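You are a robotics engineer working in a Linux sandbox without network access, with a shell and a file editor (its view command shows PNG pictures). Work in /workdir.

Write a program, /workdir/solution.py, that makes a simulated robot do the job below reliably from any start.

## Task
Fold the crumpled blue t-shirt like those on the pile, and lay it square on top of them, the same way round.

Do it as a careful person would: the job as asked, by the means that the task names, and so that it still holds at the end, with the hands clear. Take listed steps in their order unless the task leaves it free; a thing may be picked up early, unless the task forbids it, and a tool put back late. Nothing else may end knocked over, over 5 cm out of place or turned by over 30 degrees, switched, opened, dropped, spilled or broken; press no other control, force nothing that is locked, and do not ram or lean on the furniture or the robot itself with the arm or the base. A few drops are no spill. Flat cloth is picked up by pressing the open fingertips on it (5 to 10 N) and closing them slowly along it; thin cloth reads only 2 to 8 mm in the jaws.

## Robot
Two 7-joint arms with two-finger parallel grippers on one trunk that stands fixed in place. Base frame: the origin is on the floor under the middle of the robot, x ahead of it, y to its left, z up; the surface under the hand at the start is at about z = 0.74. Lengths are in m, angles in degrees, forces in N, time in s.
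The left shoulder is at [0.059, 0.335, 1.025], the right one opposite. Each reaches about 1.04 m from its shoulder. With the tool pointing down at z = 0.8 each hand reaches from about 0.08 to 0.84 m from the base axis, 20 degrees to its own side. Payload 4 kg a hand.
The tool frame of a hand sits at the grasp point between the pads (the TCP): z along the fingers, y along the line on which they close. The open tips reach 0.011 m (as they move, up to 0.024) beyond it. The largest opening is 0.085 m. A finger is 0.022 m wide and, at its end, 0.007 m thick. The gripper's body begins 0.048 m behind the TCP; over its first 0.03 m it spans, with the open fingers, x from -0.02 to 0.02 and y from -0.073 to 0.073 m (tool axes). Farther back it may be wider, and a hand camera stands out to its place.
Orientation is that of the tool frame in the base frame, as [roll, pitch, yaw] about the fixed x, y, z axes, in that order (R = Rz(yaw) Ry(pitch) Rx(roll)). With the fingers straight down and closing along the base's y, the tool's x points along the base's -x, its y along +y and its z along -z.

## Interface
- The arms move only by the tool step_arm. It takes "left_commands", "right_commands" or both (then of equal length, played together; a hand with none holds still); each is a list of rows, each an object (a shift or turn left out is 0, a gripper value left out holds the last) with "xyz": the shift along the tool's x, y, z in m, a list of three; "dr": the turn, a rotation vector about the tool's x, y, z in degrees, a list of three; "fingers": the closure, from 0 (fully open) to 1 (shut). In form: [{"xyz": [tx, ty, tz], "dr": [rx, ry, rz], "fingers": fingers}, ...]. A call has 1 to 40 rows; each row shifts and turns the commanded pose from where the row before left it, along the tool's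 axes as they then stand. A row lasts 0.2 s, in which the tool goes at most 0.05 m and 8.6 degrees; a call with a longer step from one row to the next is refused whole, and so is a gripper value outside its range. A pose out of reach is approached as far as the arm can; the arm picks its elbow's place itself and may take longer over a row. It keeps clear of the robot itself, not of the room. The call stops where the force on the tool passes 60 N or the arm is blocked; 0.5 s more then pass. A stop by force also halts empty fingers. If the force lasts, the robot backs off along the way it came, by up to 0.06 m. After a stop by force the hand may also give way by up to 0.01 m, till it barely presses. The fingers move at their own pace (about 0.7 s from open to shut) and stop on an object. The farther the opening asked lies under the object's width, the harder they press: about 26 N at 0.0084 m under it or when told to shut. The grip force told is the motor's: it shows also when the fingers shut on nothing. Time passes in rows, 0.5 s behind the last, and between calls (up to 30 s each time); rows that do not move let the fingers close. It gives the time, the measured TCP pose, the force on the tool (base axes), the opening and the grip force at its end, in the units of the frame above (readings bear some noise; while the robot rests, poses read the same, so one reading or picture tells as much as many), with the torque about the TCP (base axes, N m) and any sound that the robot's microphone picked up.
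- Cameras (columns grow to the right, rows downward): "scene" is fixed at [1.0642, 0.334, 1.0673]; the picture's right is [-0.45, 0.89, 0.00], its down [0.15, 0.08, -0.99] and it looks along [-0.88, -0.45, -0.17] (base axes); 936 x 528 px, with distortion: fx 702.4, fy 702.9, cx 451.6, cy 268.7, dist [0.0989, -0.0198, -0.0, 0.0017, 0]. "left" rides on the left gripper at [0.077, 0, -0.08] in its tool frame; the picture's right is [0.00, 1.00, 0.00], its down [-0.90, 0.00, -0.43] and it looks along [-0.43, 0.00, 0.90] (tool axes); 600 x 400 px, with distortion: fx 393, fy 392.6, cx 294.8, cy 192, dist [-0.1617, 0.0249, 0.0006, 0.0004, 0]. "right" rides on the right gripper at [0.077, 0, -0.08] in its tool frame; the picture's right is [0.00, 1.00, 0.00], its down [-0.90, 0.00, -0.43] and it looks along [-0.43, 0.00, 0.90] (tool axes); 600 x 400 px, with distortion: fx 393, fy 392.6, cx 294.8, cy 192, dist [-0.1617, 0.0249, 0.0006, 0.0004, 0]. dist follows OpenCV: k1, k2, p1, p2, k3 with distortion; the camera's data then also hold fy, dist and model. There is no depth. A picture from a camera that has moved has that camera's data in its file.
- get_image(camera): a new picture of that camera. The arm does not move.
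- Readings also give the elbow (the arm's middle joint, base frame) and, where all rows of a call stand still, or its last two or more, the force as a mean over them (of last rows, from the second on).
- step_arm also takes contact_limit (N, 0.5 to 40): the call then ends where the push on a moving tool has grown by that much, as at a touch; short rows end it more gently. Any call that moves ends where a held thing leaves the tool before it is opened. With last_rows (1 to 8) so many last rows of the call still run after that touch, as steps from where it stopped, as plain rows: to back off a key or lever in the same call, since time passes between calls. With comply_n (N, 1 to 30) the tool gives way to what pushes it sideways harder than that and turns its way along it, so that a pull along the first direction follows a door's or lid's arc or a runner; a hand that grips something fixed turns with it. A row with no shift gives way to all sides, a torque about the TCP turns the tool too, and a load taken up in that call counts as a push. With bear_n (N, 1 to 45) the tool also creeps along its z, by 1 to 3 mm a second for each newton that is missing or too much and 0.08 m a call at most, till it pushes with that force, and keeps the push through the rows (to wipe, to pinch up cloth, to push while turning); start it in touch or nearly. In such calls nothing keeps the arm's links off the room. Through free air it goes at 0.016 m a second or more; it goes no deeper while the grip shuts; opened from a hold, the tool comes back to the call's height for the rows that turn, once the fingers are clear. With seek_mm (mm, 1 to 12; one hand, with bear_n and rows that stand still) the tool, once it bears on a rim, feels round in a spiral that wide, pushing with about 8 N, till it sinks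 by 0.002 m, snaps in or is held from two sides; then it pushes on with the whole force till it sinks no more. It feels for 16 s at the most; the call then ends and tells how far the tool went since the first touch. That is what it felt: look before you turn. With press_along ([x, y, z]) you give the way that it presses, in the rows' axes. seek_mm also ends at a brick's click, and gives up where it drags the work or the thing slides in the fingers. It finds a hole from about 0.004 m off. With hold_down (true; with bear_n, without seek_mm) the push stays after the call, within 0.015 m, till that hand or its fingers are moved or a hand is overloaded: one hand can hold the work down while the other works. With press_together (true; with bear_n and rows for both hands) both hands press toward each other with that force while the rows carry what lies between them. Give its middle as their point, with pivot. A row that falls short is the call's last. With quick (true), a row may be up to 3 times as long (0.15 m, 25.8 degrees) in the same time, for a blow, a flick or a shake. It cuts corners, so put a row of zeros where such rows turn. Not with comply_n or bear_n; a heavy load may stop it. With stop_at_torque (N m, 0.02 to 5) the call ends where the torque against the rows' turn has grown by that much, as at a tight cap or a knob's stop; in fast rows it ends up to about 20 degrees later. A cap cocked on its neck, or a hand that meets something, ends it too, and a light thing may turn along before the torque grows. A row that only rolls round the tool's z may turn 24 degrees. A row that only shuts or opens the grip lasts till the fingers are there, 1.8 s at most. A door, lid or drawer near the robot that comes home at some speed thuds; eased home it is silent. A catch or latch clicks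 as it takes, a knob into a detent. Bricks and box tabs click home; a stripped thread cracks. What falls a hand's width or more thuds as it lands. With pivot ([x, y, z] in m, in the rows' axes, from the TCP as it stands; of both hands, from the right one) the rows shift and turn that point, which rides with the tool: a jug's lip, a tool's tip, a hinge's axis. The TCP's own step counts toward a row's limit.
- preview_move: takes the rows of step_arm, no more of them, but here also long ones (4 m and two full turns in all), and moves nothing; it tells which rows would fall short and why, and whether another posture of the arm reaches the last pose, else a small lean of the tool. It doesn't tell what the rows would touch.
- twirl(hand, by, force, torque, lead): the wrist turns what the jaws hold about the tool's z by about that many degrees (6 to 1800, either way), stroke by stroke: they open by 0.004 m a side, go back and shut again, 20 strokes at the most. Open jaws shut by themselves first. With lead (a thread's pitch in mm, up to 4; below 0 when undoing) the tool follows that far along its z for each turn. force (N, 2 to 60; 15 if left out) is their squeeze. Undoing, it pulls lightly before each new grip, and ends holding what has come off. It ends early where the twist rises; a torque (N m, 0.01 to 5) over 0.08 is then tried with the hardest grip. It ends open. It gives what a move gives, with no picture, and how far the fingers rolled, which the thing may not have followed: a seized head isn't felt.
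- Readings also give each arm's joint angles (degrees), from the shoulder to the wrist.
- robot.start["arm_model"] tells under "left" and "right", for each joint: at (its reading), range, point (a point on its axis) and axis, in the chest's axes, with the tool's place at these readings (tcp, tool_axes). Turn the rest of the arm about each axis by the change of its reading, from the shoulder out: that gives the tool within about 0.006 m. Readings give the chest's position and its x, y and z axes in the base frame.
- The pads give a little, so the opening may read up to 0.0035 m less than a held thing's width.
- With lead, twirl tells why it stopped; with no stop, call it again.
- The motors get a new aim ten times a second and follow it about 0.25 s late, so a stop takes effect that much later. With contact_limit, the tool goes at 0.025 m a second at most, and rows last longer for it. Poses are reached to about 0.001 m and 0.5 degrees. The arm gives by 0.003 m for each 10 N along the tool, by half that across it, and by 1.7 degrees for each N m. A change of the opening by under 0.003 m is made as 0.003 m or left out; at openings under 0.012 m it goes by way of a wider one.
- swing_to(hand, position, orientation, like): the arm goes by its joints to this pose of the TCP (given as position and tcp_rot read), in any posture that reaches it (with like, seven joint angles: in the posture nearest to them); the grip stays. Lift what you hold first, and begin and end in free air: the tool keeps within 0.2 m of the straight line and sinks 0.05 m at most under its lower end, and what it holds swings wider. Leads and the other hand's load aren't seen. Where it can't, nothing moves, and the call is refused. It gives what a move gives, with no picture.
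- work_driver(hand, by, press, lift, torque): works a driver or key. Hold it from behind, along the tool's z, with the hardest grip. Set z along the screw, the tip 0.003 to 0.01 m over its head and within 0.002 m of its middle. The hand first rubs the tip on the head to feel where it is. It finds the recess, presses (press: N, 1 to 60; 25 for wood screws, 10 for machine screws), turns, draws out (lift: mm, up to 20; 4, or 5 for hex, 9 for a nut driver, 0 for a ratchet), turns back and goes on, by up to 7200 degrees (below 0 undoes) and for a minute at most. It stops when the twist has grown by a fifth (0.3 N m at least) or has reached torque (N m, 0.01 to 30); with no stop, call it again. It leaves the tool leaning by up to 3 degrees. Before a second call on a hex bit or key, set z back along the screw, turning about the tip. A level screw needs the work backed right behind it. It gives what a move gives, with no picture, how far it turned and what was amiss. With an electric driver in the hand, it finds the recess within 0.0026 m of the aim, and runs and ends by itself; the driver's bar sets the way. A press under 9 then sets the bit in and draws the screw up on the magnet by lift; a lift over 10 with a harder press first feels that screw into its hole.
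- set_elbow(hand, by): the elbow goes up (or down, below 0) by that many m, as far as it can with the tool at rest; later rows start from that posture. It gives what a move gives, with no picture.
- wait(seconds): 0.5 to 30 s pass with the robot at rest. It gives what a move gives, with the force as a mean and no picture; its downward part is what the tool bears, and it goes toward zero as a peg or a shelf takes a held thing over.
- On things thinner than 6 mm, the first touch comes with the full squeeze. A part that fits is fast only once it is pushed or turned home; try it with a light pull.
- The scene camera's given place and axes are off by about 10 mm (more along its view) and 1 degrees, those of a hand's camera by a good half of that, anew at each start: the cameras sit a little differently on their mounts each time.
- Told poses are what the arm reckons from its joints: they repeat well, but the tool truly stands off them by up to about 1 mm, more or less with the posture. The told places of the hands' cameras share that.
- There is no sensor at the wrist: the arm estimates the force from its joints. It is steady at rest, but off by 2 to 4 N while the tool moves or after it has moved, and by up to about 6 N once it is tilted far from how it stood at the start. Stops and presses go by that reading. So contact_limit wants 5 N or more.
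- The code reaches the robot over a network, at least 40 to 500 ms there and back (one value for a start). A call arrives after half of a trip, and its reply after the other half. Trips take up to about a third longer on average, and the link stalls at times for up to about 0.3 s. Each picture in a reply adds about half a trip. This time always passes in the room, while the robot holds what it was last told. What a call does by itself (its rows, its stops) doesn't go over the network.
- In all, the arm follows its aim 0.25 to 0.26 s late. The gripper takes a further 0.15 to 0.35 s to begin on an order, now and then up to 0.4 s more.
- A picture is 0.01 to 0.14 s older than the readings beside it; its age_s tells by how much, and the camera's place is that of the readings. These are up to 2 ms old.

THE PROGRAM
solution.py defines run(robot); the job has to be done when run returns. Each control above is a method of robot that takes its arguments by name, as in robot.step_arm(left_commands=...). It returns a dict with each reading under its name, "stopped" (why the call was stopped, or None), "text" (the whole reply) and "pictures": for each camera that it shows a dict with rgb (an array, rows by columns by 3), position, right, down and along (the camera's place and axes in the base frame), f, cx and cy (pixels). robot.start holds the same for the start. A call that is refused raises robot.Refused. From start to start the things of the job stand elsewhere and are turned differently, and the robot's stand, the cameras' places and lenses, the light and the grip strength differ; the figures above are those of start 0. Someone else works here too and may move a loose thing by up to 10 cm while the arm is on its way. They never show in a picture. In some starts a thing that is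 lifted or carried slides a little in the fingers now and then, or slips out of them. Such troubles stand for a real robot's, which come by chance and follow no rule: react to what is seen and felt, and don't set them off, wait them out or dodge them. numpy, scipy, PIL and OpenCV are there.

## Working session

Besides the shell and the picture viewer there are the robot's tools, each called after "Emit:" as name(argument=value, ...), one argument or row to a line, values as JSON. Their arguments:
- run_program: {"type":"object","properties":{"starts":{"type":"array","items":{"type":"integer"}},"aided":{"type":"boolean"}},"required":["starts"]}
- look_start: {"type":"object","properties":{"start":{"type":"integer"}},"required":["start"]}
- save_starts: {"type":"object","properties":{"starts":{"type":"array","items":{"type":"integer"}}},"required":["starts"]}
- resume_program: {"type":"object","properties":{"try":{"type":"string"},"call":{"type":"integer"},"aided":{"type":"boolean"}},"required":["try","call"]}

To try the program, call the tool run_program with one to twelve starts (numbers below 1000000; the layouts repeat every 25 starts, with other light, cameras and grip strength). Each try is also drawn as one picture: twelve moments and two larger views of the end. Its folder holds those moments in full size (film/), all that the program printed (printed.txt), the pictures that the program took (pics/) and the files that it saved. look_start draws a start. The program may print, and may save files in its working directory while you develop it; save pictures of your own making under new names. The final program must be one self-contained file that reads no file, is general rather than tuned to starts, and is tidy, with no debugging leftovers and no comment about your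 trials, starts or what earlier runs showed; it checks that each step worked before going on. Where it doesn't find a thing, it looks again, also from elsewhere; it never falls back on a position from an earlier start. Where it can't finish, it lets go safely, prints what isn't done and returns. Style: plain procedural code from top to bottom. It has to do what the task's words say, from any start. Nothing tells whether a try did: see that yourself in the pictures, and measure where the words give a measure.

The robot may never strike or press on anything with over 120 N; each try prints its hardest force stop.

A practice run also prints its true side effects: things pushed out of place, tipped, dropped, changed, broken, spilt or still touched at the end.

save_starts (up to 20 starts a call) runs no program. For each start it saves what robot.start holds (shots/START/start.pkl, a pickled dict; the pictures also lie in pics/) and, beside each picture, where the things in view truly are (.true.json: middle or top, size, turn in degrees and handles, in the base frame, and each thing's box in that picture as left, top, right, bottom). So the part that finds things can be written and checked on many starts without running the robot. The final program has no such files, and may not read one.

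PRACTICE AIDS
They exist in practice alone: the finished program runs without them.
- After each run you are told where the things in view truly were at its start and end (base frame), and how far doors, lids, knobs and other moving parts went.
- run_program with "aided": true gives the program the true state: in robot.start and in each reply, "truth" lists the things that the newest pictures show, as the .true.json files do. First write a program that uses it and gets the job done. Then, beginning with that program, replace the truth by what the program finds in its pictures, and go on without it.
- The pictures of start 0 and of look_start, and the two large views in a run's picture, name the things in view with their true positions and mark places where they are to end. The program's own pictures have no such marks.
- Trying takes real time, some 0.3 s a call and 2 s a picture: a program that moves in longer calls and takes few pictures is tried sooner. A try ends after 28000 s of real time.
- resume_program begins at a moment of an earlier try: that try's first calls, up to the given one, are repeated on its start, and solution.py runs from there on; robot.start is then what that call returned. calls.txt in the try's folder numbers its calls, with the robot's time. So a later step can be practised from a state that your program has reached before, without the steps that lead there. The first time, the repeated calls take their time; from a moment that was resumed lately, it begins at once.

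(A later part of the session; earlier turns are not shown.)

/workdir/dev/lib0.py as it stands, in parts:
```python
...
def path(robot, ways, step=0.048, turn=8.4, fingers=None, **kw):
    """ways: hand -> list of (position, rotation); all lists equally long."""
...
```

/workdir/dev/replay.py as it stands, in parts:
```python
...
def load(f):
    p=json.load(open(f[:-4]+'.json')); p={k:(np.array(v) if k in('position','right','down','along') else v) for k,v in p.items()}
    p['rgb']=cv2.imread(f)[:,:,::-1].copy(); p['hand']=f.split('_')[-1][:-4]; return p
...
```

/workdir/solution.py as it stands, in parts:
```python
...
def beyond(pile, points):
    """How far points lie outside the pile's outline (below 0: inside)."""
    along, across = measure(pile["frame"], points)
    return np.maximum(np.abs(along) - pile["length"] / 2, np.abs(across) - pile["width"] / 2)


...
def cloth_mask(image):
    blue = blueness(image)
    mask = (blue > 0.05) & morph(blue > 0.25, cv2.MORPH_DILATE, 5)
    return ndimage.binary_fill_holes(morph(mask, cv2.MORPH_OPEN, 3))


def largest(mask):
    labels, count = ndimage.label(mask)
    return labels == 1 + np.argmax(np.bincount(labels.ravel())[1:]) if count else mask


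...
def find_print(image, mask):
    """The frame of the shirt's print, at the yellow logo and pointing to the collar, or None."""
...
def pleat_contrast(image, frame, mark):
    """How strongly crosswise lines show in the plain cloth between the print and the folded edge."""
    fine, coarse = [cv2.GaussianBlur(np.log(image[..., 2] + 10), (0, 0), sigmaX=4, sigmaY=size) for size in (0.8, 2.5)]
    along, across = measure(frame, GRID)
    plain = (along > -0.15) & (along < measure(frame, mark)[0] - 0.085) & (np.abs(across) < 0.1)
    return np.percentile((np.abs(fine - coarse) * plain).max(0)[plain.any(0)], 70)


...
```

Emit:
run_program(
  starts=[2024,2025,2026,2027,2028,2029,2030,2031,2032,2033,2034,2035],
)

```text
start 2024: the program ran to its end; ended at 267 s after 97 calls; force stops 0; side effects: none; picture: runs/037_start2024/film.png
truly, at the start (base frame, m): works t-shirt middle [0.476, 0.047, 0.77], its own corners (two of the hem, then the upper outer ends) [[0.399, 0.042, 0.742], [0.433, -0.055, 0.741], [0.565, 0.059, 0.741], [0.304, 0.022, 0.741]], the middle of its top edge [0.486, 0.08, 0.742], 16% lying open; folded works t-shirt middle [0.439, -0.34, 0.789], turned -90.0 degrees; folded works t-shirt middle [0.45, -0.332, 0.769], turned -89.0 degrees; folded works t-shirt middle [0.446, -0.342, 0.749], turned -91.0 degrees
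truly, at the end (base frame, m): works t-shirt middle [0.425, -0.346, 0.812], its own corners (two of the hem, then the upper outer ends) [[0.516, -0.27, 0.817], [0.528, -0.436, 0.819], [0.525, -0.404, 0.802], [0.525, -0.303, 0.804]], the middle of its top edge [0.623, -0.348, 0.801], 30% lying open
The shirt lies folded on the pile.

start 2025: the program ran to its end; ended at 291 s after 103 calls; force stops 0; side effects: none; picture: runs/037_start2025/film.png
truly, at the start (base frame, m): works t-shirt middle [0.534, -0.022, 0.771], its own corners (two of the hem, then the upper outer ends) [[0.459, -0.029, 0.742], [0.496, -0.126, 0.741], [0.623, -0.007, 0.741], [0.364, -0.054, 0.741]], the middle of its top edge [0.544, 0.011, 0.742], 16% lying open; folded works t-shirt middle [0.539, -0.44, 0.789], turned -90.0 degrees; folded works t-shirt middle [0.55, -0.432, 0.769], turned -89.0 degrees; folded works t-shirt middle [0.546, -0.442, 0.749], turned -91.0 degrees
truly, at the end (base frame, m): works t-shirt middle [0.515, -0.447, 0.815], its own corners (two of the hem, then the upper outer ends) [[0.623, -0.357, 0.8], [0.614, -0.524, 0.802], [0.617, -0.53, 0.816], [0.595, -0.386, 0.819]], the middle of its top edge [0.699, -0.444, 0.8], 29% lying open
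The shirt lies folded on the pile.

start 2026: the program ran to its end; ended at 355 s after 129 calls; force stops 0; side effects: none; picture: runs/037_start2026/film.png
truly, at the start (base frame, m): works t-shirt middle [0.559, 0.282, 0.77], its own corners (two of the hem, then the upper outer ends) [[0.49, 0.248, 0.742], [0.559, 0.171, 0.741], [0.637, 0.327, 0.741], [0.41, 0.193, 0.741]], the middle of its top edge [0.556, 0.316, 0.742], 16% lying open; folded works t-shirt middle [0.489, -0.19, 0.789], turned -90.0 degrees; folded works t-shirt middle [0.5, -0.182, 0.769], turned -89.0 degrees; folded works t-shirt middle [0.496, -0.192, 0.749], turned -91.0 degrees
truly, at the end (base frame, m): works t-shirt middle [0.463, -0.194, 0.813], its own corners (two of the hem, then the upper outer ends) [[0.561, -0.125, 0.806], [0.563, -0.265, 0.802], [0.581, -0.262, 0.8], [0.559, -0.147, 0.81]], the middle of its top edge [0.671, -0.171, 0.801], 30% lying open
The shirt lies folded on the pile.

start 2027: the program ran to its end; ended at 298 s after 97 calls; force stops 0; side effects: none; picture: runs/037_start2027/film.png
truly, at the start (base frame, m): works t-shirt middle [0.521, -0.016, 0.77], its own corners (two of the hem, then the upper outer ends) [[0.458, -0.06, 0.742], [0.538, -0.125, 0.741], [0.591, 0.041, 0.741], [0.387, -0.126, 0.741]], the middle of its top edge [0.512, 0.018, 0.742], 16% lying open; folded works t-shirt middle [0.489, -0.39, 0.789], turned -90.0 degrees; folded works t-shirt middle [0.5, -0.382, 0.769], turned -89.0 degrees; folded works t-shirt middle [0.496, -0.392, 0.749], turned -91.0 degrees
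truly, at the end (base frame, m): works t-shirt middle [0.457, -0.391, 0.815], its own corners (two of the hem, then the upper outer ends) [[0.578, -0.325, 0.809], [0.542, -0.444, 0.806], [0.544, -0.457, 0.806], [0.556, -0.34, 0.817]], the middle of its top edge [0.658, -0.386, 0.8], 29% lying open
The shirt lies folded on the pile.

start 2028: the program ran to its end; ended at 284 s after 94 calls; force stops 0; side effects: none; picture: runs/037_start2028/film.png
truly, at the start (base frame, m): works t-shirt middle [0.512, 0.097, 0.77], its own corners (two of the hem, then the upper outer ends) [[0.437, 0.079, 0.742], [0.489, -0.011, 0.741], [0.597, 0.125, 0.741], [0.348, 0.041, 0.741]], the middle of its top edge [0.515, 0.132, 0.742], 16% lying open; folded works t-shirt middle [0.489, -0.39, 0.789], turned -90.0 degrees; folded works t-shirt middle [0.5, -0.382, 0.769], turned -89.0 degrees; folded works t-shirt middle [0.496, -0.392, 0.749], turned -91.0 degrees
truly, at the end (base frame, m): works t-shirt middle [0.464, -0.392, 0.815], its own corners (two of the hem, then the upper outer ends) [[0.564, -0.34, 0.803], [0.548, -0.478, 0.803], [0.558, -0.462, 0.801], [0.567, -0.323, 0.815]], the middle of its top edge [0.667, -0.368, 0.801], 30% lying open
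The shirt lies folded on the pile.

start 2029: the program ran to its end; ended at 666 s after 223 calls; force stops 0; side effects: none; picture: runs/037_start2029/film.png
truly, at the start (base frame, m): works t-shirt middle [0.523, 0.043, 0.77], its own corners (two of the hem, then the upper outer ends) [[0.451, 0.017, 0.742], [0.511, -0.067, 0.741], [0.605, 0.079, 0.741], [0.365, -0.03, 0.741]], the middle of its top edge [0.523, 0.077, 0.742], 16% lying open; folded works t-shirt middle [0.539, -0.44, 0.789], turned -90.0 degrees; folded works t-shirt middle [0.55, -0.432, 0.769], turned -89.0 degrees; folded works t-shirt middle [0.546, -0.442, 0.749], turned -91.0 degrees
truly, at the end (base frame, m): works t-shirt middle [0.515, -0.441, 0.813], its own corners (two of the hem, then the upper outer ends) [[0.637, -0.348, 0.811], [0.673, -0.533, 0.812], [0.596, -0.496, 0.815], [0.593, -0.365, 0.825]], the middle of its top edge [0.687, -0.446, 0.805], 27% lying open
Setback: the shirt does not lie square on the pile.
The shirt lies folded on the pile.

start 2030: the program ran to its end; ended at 325 s after 114 calls; force stops 0; side effects: none; picture: runs/037_start2030/film.png
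truly, at the start (base frame, m): works t-shirt middle [0.607, -0.129, 0.77], its own corners (two of the hem, then the upper outer ends) [[0.539, -0.165, 0.742], [0.611, -0.239, 0.741], [0.683, -0.081, 0.741], [0.461, -0.223, 0.741]], the middle of its top edge [0.603, -0.094, 0.742], 16% lying open
truly, at the end (base frame, m): works t-shirt middle [0.558, -0.535, 0.814], its own corners (two of the hem, then the upper outer ends) [[0.631, -0.465, 0.8], [0.665, -0.606, 0.806], [0.656, -0.611, 0.807], [0.649, -0.498, 0.806]], the middle of its top edge [0.762, -0.521, 0.801], 30% lying open
The shirt lies folded on the pile.

start 2031: the program ran to its end; ended at 650 s after 205 calls; force stops 0; side effects: none; picture: runs/037_start2031/film.png
truly, at the start (base frame, m): works t-shirt middle [0.494, 0.071, 0.77], its own corners (two of the hem, then the upper outer ends) [[0.421, 0.049, 0.742], [0.476, -0.038, 0.741], [0.577, 0.104, 0.741], [0.333, 0.006, 0.741]], the middle of its top edge [0.496, 0.106, 0.742], 16% lying open; folded works t-shirt middle [0.439, -0.34, 0.789], turned -90.0 degrees; folded works t-shirt middle [0.45, -0.332, 0.769], turned -89.0 degrees; folded works t-shirt middle [0.446, -0.342, 0.749], turned -91.0 degrees
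truly, at the end (base frame, m): works t-shirt middle [0.409, -0.342, 0.813], its own corners (two of the hem, then the upper outer ends) [[0.506, -0.245, 0.809], [0.519, -0.405, 0.808], [0.511, -0.408, 0.812], [0.498, -0.283, 0.809]], the middle of its top edge [0.608, -0.337, 0.8], 30% lying open
Setback: the shirt does not lie smooth on the pile.
The shirt lies folded on the pile.

start 2032: the program ran to its end; ended at 323 s after 117 calls; force stops 0; side effects: none; picture: runs/037_start2032/film.png
truly, at the start (base frame, m): works t-shirt middle [0.629, -0.24, 0.77], its own corners (two of the hem, then the upper outer ends) [[0.559, -0.27, 0.742], [0.624, -0.35, 0.741], [0.708, -0.199, 0.741], [0.476, -0.322, 0.741]], the middle of its top edge [0.627, -0.206, 0.742], 16% lying open; folded works t-shirt middle [0.539, -0.64, 0.789], turned -90.0 degrees; folded works t-shirt middle [0.55, -0.632, 0.769], turned -89.0 degrees; folded works t-shirt middle [0.546, -0.642, 0.749], turned -91.0 degrees
truly, at the end (base frame, m): works t-shirt middle [0.505, -0.637, 0.814], its own corners (two of the hem, then the upper outer ends) [[0.626, -0.588, 0.811], [0.633, -0.71, 0.803], [0.602, -0.703, 0.814], [0.586, -0.555, 0.811]], the middle of its top edge [0.691, -0.638, 0.801], 29% lying open
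The shirt lies folded on the pile.

start 2033: the program ran to its end; ended at 286 s after 94 calls; force stops 0; side effects: none; picture: runs/037_start2033/film.png
truly, at the start (base frame, m): works t-shirt middle [0.494, 0.07, 0.77], its own corners (two of the hem, then the upper outer ends) [[0.417, 0.065, 0.742], [0.451, -0.032, 0.741], [0.583, 0.082, 0.741], [0.322, 0.044, 0.741]], the middle of its top edge [0.504, 0.103, 0.742], 16% lying open; folded works t-shirt middle [0.439, -0.34, 0.789], turned -90.0 degrees; folded works t-shirt middle [0.45, -0.332, 0.769], turned -89.0 degrees
truly, at the end (base frame, m): works t-shirt middle [0.413, -0.341, 0.815], its own corners (two of the hem, then the upper outer ends) [[0.517, -0.281, 0.802], [0.523, -0.398, 0.807], [0.503, -0.412, 0.806], [0.511, -0.292, 0.813]], the middle of its top edge [0.609, -0.349, 0.801], 29% lying open
The shirt lies folded on the pile.

start 2034: the program ran to its end; ended at 271 s after 94 calls; force stops 0; side effects: none; picture: runs/037_start2034/film.png
truly, at the start (base frame, m): works t-shirt middle [0.477, 0.037, 0.77], its own corners (two of the hem, then the upper outer ends) [[0.401, 0.034, 0.742], [0.432, -0.064, 0.741], [0.567, 0.046, 0.741], [0.305, 0.016, 0.741]], the middle of its top edge [0.488, 0.069, 0.742], 16% lying open; folded works t-shirt middle [0.439, -0.44, 0.789], turned -90.0 degrees; folded works t-shirt middle [0.45, -0.432, 0.769], turned -89.0 degrees; folded works t-shirt middle [0.446, -0.442, 0.749], turned -91.0 degrees
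truly, at the end (base frame, m): works t-shirt middle [0.417, -0.447, 0.814], its own corners (two of the hem, then the upper outer ends) [[0.518, -0.382, 0.8], [0.519, -0.557, 0.815], [0.517, -0.508, 0.809], [0.513, -0.413, 0.803]], the middle of its top edge [0.61, -0.446, 0.801], 29% lying open
The shirt lies folded on the pile.

start 2035: the program ran to its end; ended at 347 s after 123 calls; force stops 0; side effects: none; picture: runs/037_start2035/film.png
truly, at the start (base frame, m): works t-shirt middle [0.55, 0.468, 0.771], its own corners (two of the hem, then the upper outer ends) [[0.474, 0.466, 0.742], [0.505, 0.367, 0.741], [0.64, 0.477, 0.741], [0.378, 0.448, 0.741]], the middle of its top edge [0.562, 0.5, 0.742], 16% lying open; folded works t-shirt middle [0.439, 0.06, 0.789], turned -90.0 degrees; folded works t-shirt middle [0.45, 0.068, 0.769], turned -89.0 degrees; folded works t-shirt middle [0.446, 0.058, 0.749], turned -91.0 degrees
truly, at the end (base frame, m): works t-shirt middle [0.405, 0.06, 0.814], its own corners (two of the hem, then the upper outer ends) [[0.531, 0.115, 0.807], [0.52, 0.007, 0.803], [0.48, -0.007, 0.814], [0.502, 0.112, 0.816]], the middle of its top edge [0.6, 0.06, 0.8], 29% lying open
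The shirt lies folded on the pile.
```

```bash
cd /workdir; md5sum solution.py dev/main_037.py runs/037_start2024/solution.py; python3 dev/replay.py 037 2>&1 | cut -c1-170; cat > dev/t_pl3.py <<'EOF'
import sys,glob,numpy as np
sys.path.insert(0,'dev'); import main as M
for f in sorted(glob.glob('dev/chk/%s_*.npz'%sys.argv[1])):
    z=np.load(f); im=z['im'].astype('f'); fr=z['fr']; pile=dict(frame=fr,length=0.355,width=0.275)
    mask=M.largest(M.cloth_mask(im)&(M.beyond(pile,M.GRID)<0.2)); mk=M.find_print(im,mask)
    print(f[12:-4],'%.3f'%M.pleat_contrast(im,fr,mk),end='; ')
EOF
python3 dev/t_pl3.py 037
```

```text
638b01cbfa6e202d978de4a89201c65f  solution.py
638b01cbfa6e202d978de4a89201c65f  dev/main_037.py
638b01cbfa6e202d978de4a89201c65f  runs/037_start2024/solution.py
2024 #89 END   table 0.362 x 0.271 | logo  0.040 -0.008 turn  0.4 beyond 0.012 | near -0.182 far 0.190 left 0.144 right -0.145 bulge 0.003 0.002
2025 #95 END   table 0.345 x 0.280 | logo  0.019 -0.006 turn  0.8 beyond 0.016 | near -0.184 far 0.177 left 0.144 right -0.153 bulge 0.003 0.004
2026 #111 END  table 0.372 x 0.281 | logo  0.028  0.009 turn  6.2 beyond 0.018 | near -0.194 far 0.196 left 0.144 right -0.140 bulge 0.002 0.003
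2027 #86 END   table 0.365 x 0.277 | logo  0.014  0.001 turn  0.1 beyond 0.013 | near -0.191 far 0.186 left 0.146 right -0.146 bulge 0.003 0.004
2028 #86 END   table 0.368 x 0.273 | logo  0.028  0.002 turn  6.4 beyond 0.016 | near -0.190 far 0.194 left 0.150 right -0.143 bulge 0.003 0.000
2029 #89       table 0.371 x 0.285 | logo  0.034 -0.017 turn -2.1 beyond 0.025 | near -0.189 far 0.189 left 0.145 right -0.163 bulge 0.001 0.007
2029 #215 END  table 0.333 x 0.287 | logo  0.008 -0.014 turn -1.2 beyond 0.008 | near -0.181 far 0.169 left 0.144 right -0.146 bulge 0.003 0.002
2030 #96 END   table 0.368 x 0.276 | logo  0.030  0.002 turn  4.7 beyond 0.014 | near -0.186 far 0.192 left 0.146 right -0.145 bulge 0.004 0.004
2031 #86       table 0.364 x 0.276 | logo  0.021 -0.012 turn -1.8 beyond 0.022 | near -0.192 far 0.188 left 0.144 right -0.161 bulge 0.001 0.002
2031 #194 END  table 0.357 x 0.290 | logo  0.024 -0.001 turn  3.0 beyond 0.016 | near -0.192 far 0.185 left 0.154 right -0.147 bulge 0.012 0.000
2032 #99 END   table 0.353 x 0.281 | logo  0.011 -0.003 turn  1.2 beyond 0.011 | near -0.185 far 0.182 left 0.150 right -0.150 bulge 0.004 0.003
2033 #86 END   table 0.358 x 0.269 | logo  0.023 -0.006 turn -1.2 beyond 0.010 | near -0.188 far 0.186 left 0.145 right -0.144 bulge 0.003 0.000
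2034 #86 END   table 0.361 x 0.279 | logo  0.027 -0.008 turn -1.8 beyond 0.014 | near -0.186 far 0.186 left 0.145 right -0.152 bulge 0.002 0.007
2035 #105 END  table 0.354 x 0.270 | logo  0.015 -0.001 turn  3.5 beyond 0.012 | near -0.189 far 0.181 left 0.149 right -0.142 bulge 0.001 0.005
2024_89 0.023; 2025_95 0.016; 2026_111 0.019; 2027_86 0.041; 2028_86 0.013; 2029_215 0.032; 2029_89 0.019; 2030_96 0.016; 2031_194 0.027; 2031_86 0.053; 2032_99 0.028; 2033_86 0.019; 2034_86 0.018; 2035_105 0.033; 
```

View /workdir/dev/m.png

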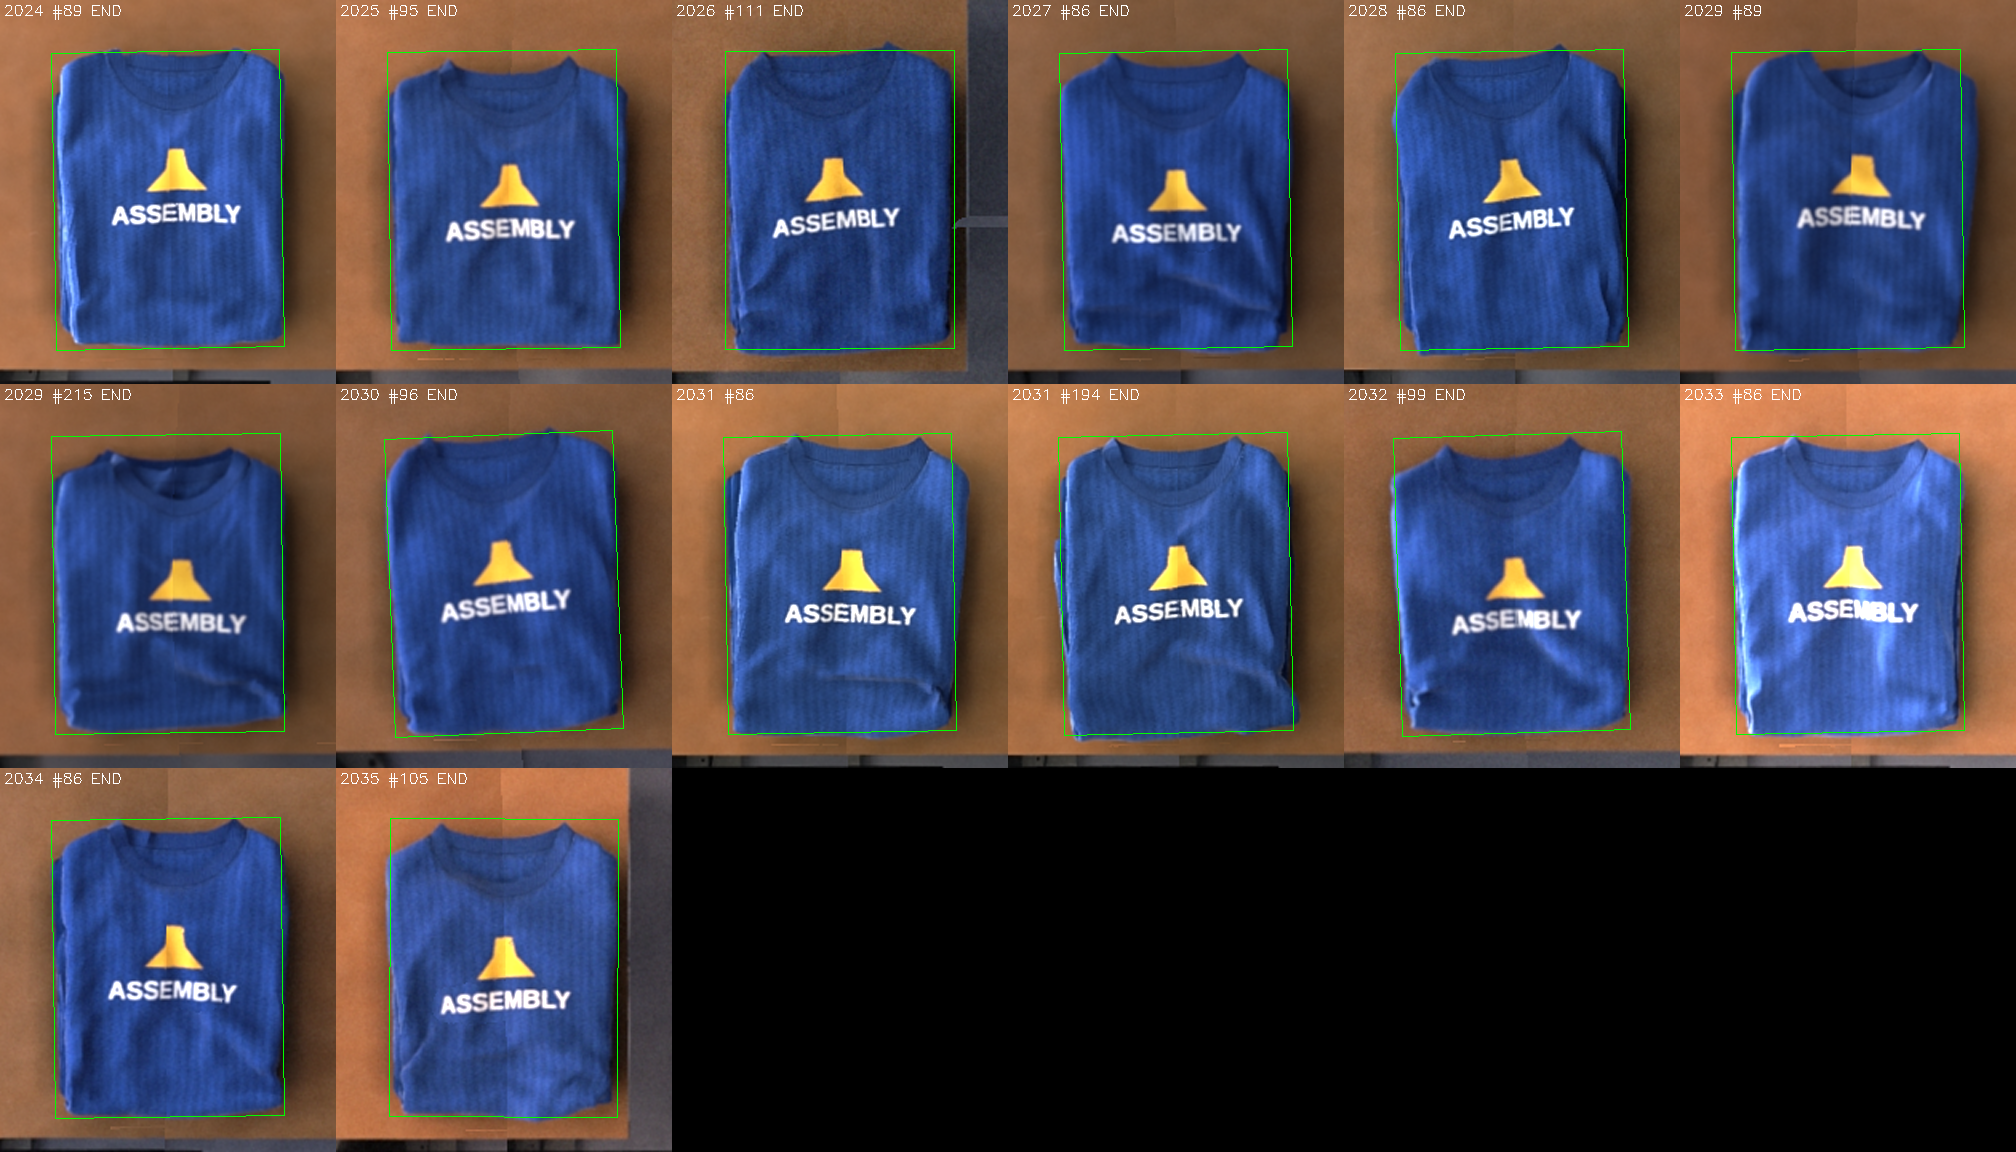

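```bash
cd /workdir; python3 - <<'EOF'
import cv2,glob,numpy as np
ims=[]
for d in sorted(glob.glob('runs/037_*')):
    im=cv2.imread(d+'/film.png')[600:]
    im=cv2.resize(im,None,fx=0.76,fy=0.76,interpolation=cv2.INTER_AREA)
    cv2.putText(im,d[-4:],(5,35),0,0.8,(0,255,0),2); ims.append(im)
h=min(i.shape[0] for i in ims); w=min(i.shape[1] for i in ims); ims=[i[:h,:w] for i in ims]
cv2.imwrite('dev/m.png',np.vstack([np.hstack(ims[i:i+2]) for i in range(0,12,2)]))
EOF
for d in runs/037_*; do echo ${d: -4} $(cat $d/printed.txt | tr '\n' ' '); done
```

```text
2024 The shirt lies folded on the pile.
2025 The shirt lies folded on the pile.
2026 The shirt lies folded on the pile.
2027 The shirt lies folded on the pile.
2028 The shirt lies folded on the pile.
2029 Setback: the shirt does not lie square on the pile. The shirt lies folded on the pile.
2030 The shirt lies folded on the pile.
2031 Setback: the shirt does not lie smooth on the pile. The shirt lies folded on the pile.
2032 The shirt lies folded on the pile.
2033 The shirt lies folded on the pile.
2034 The shirt lies folded on the pile.
2035 The shirt lies folded on the pile.
```

View /workdir/dev/m.png

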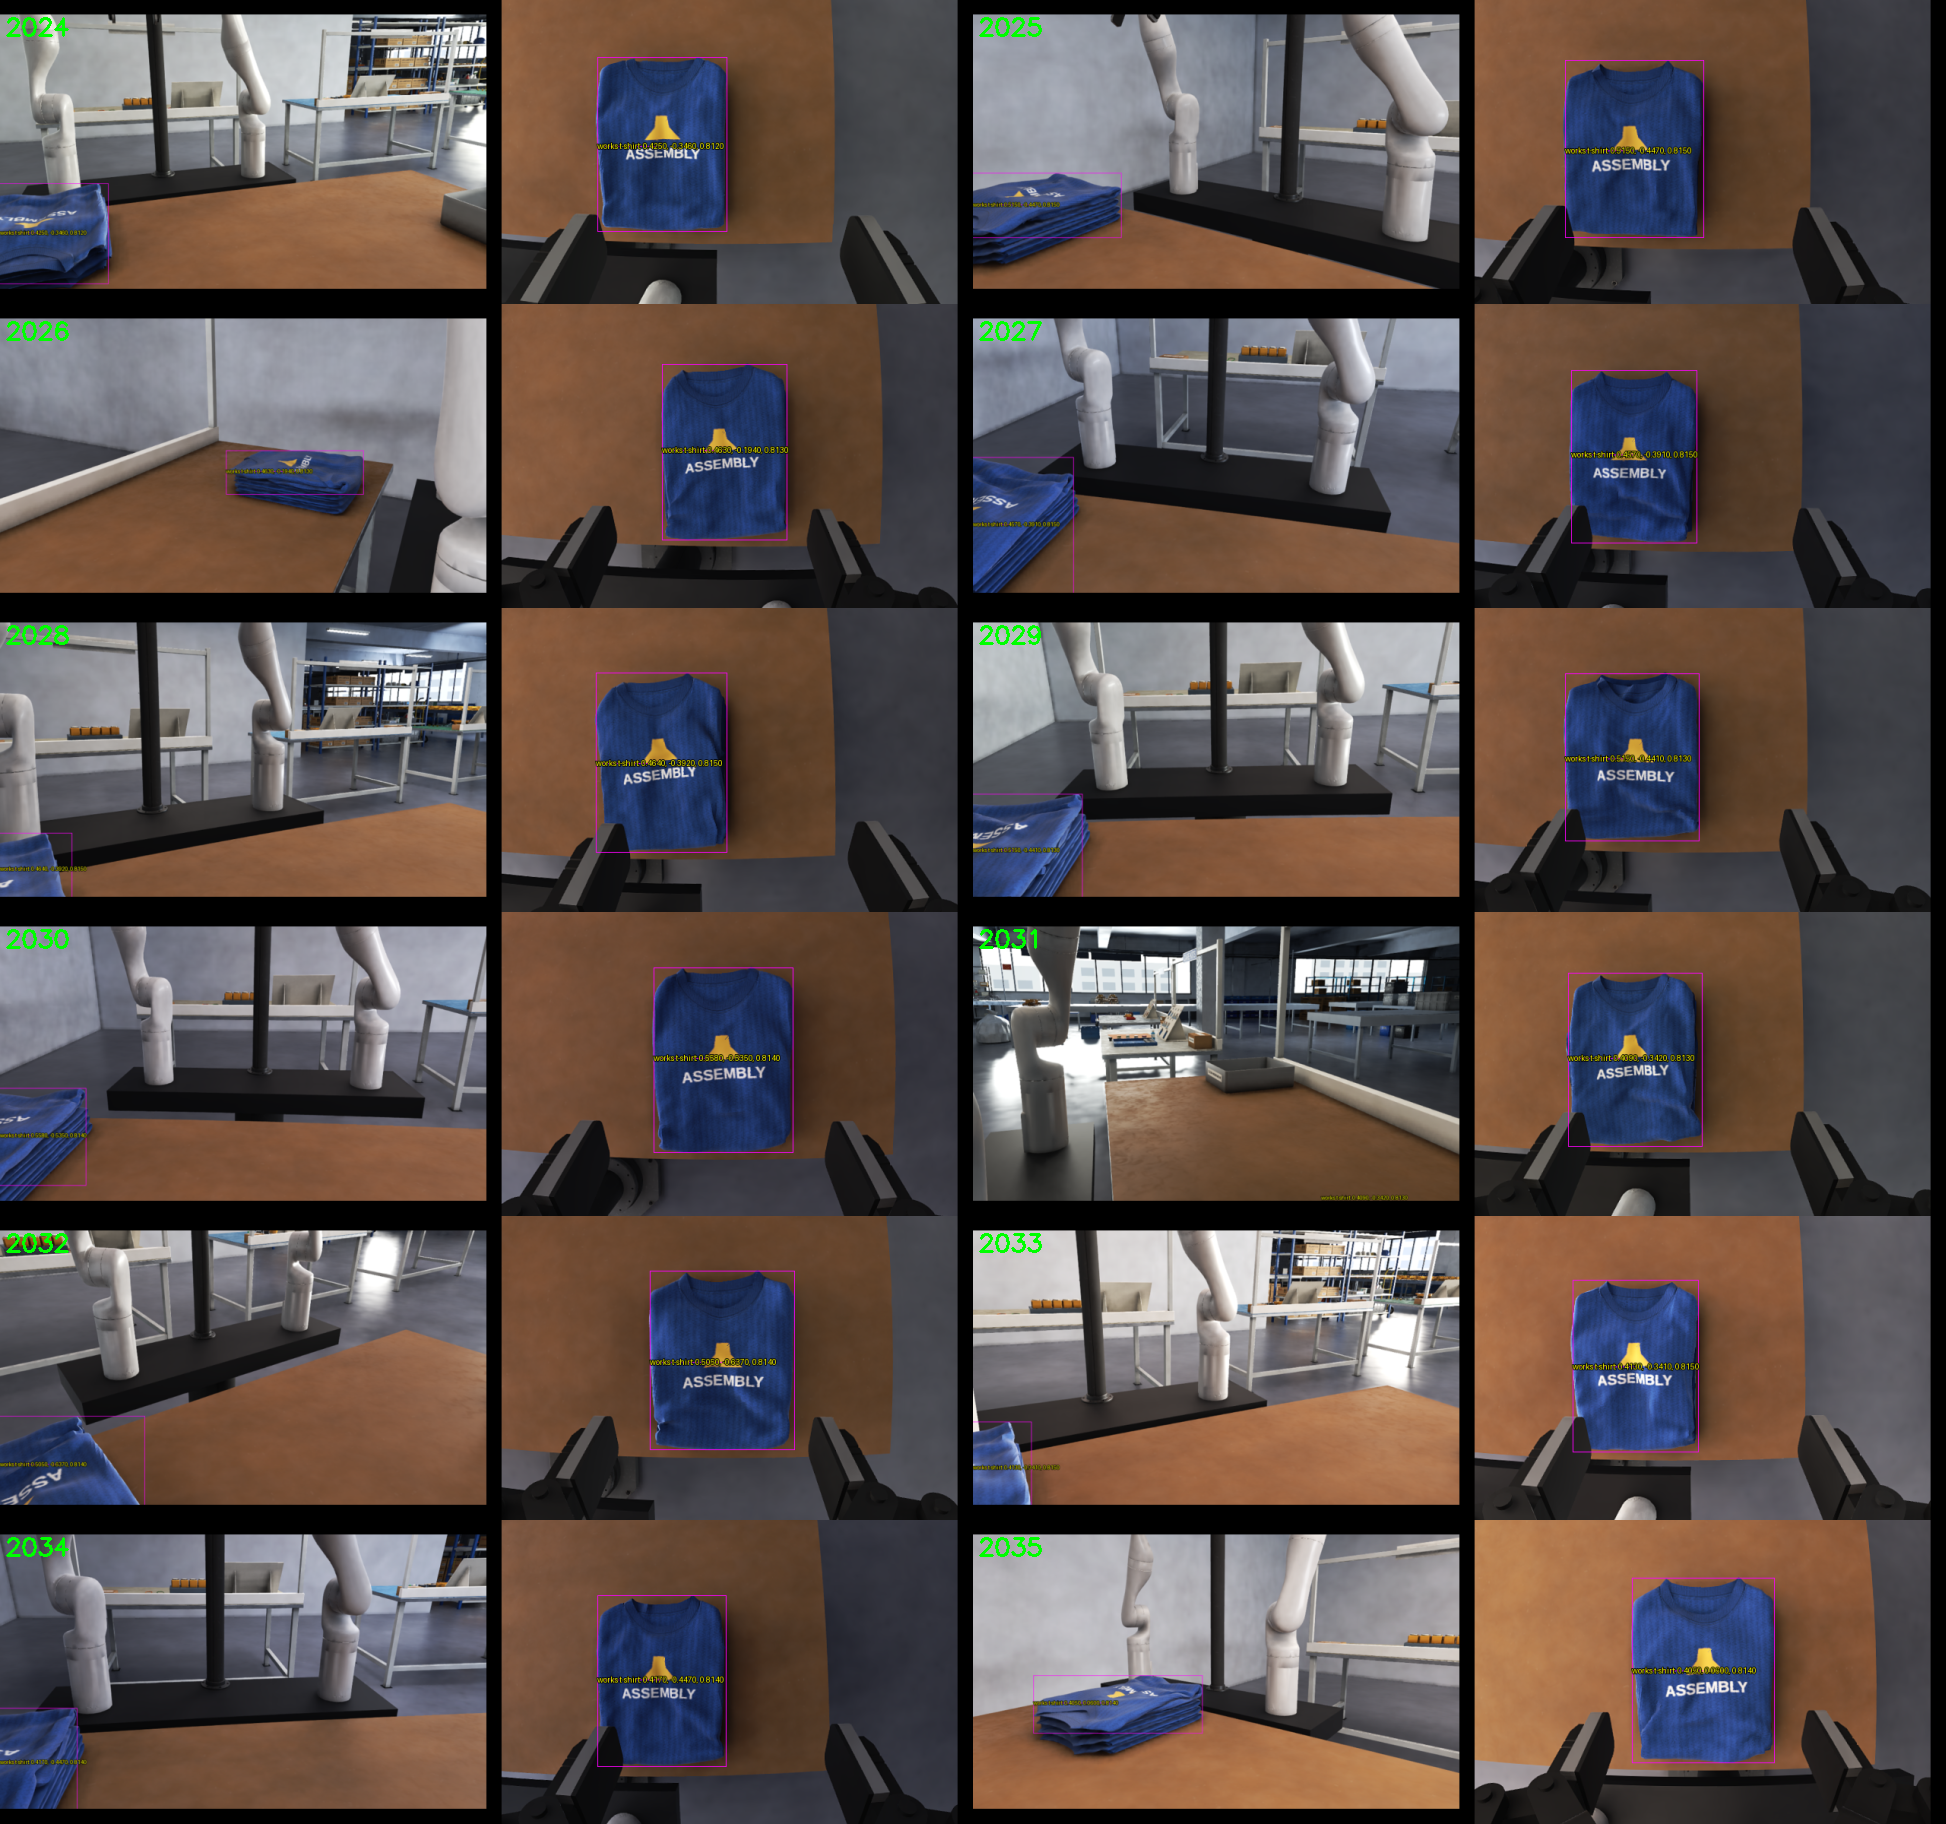

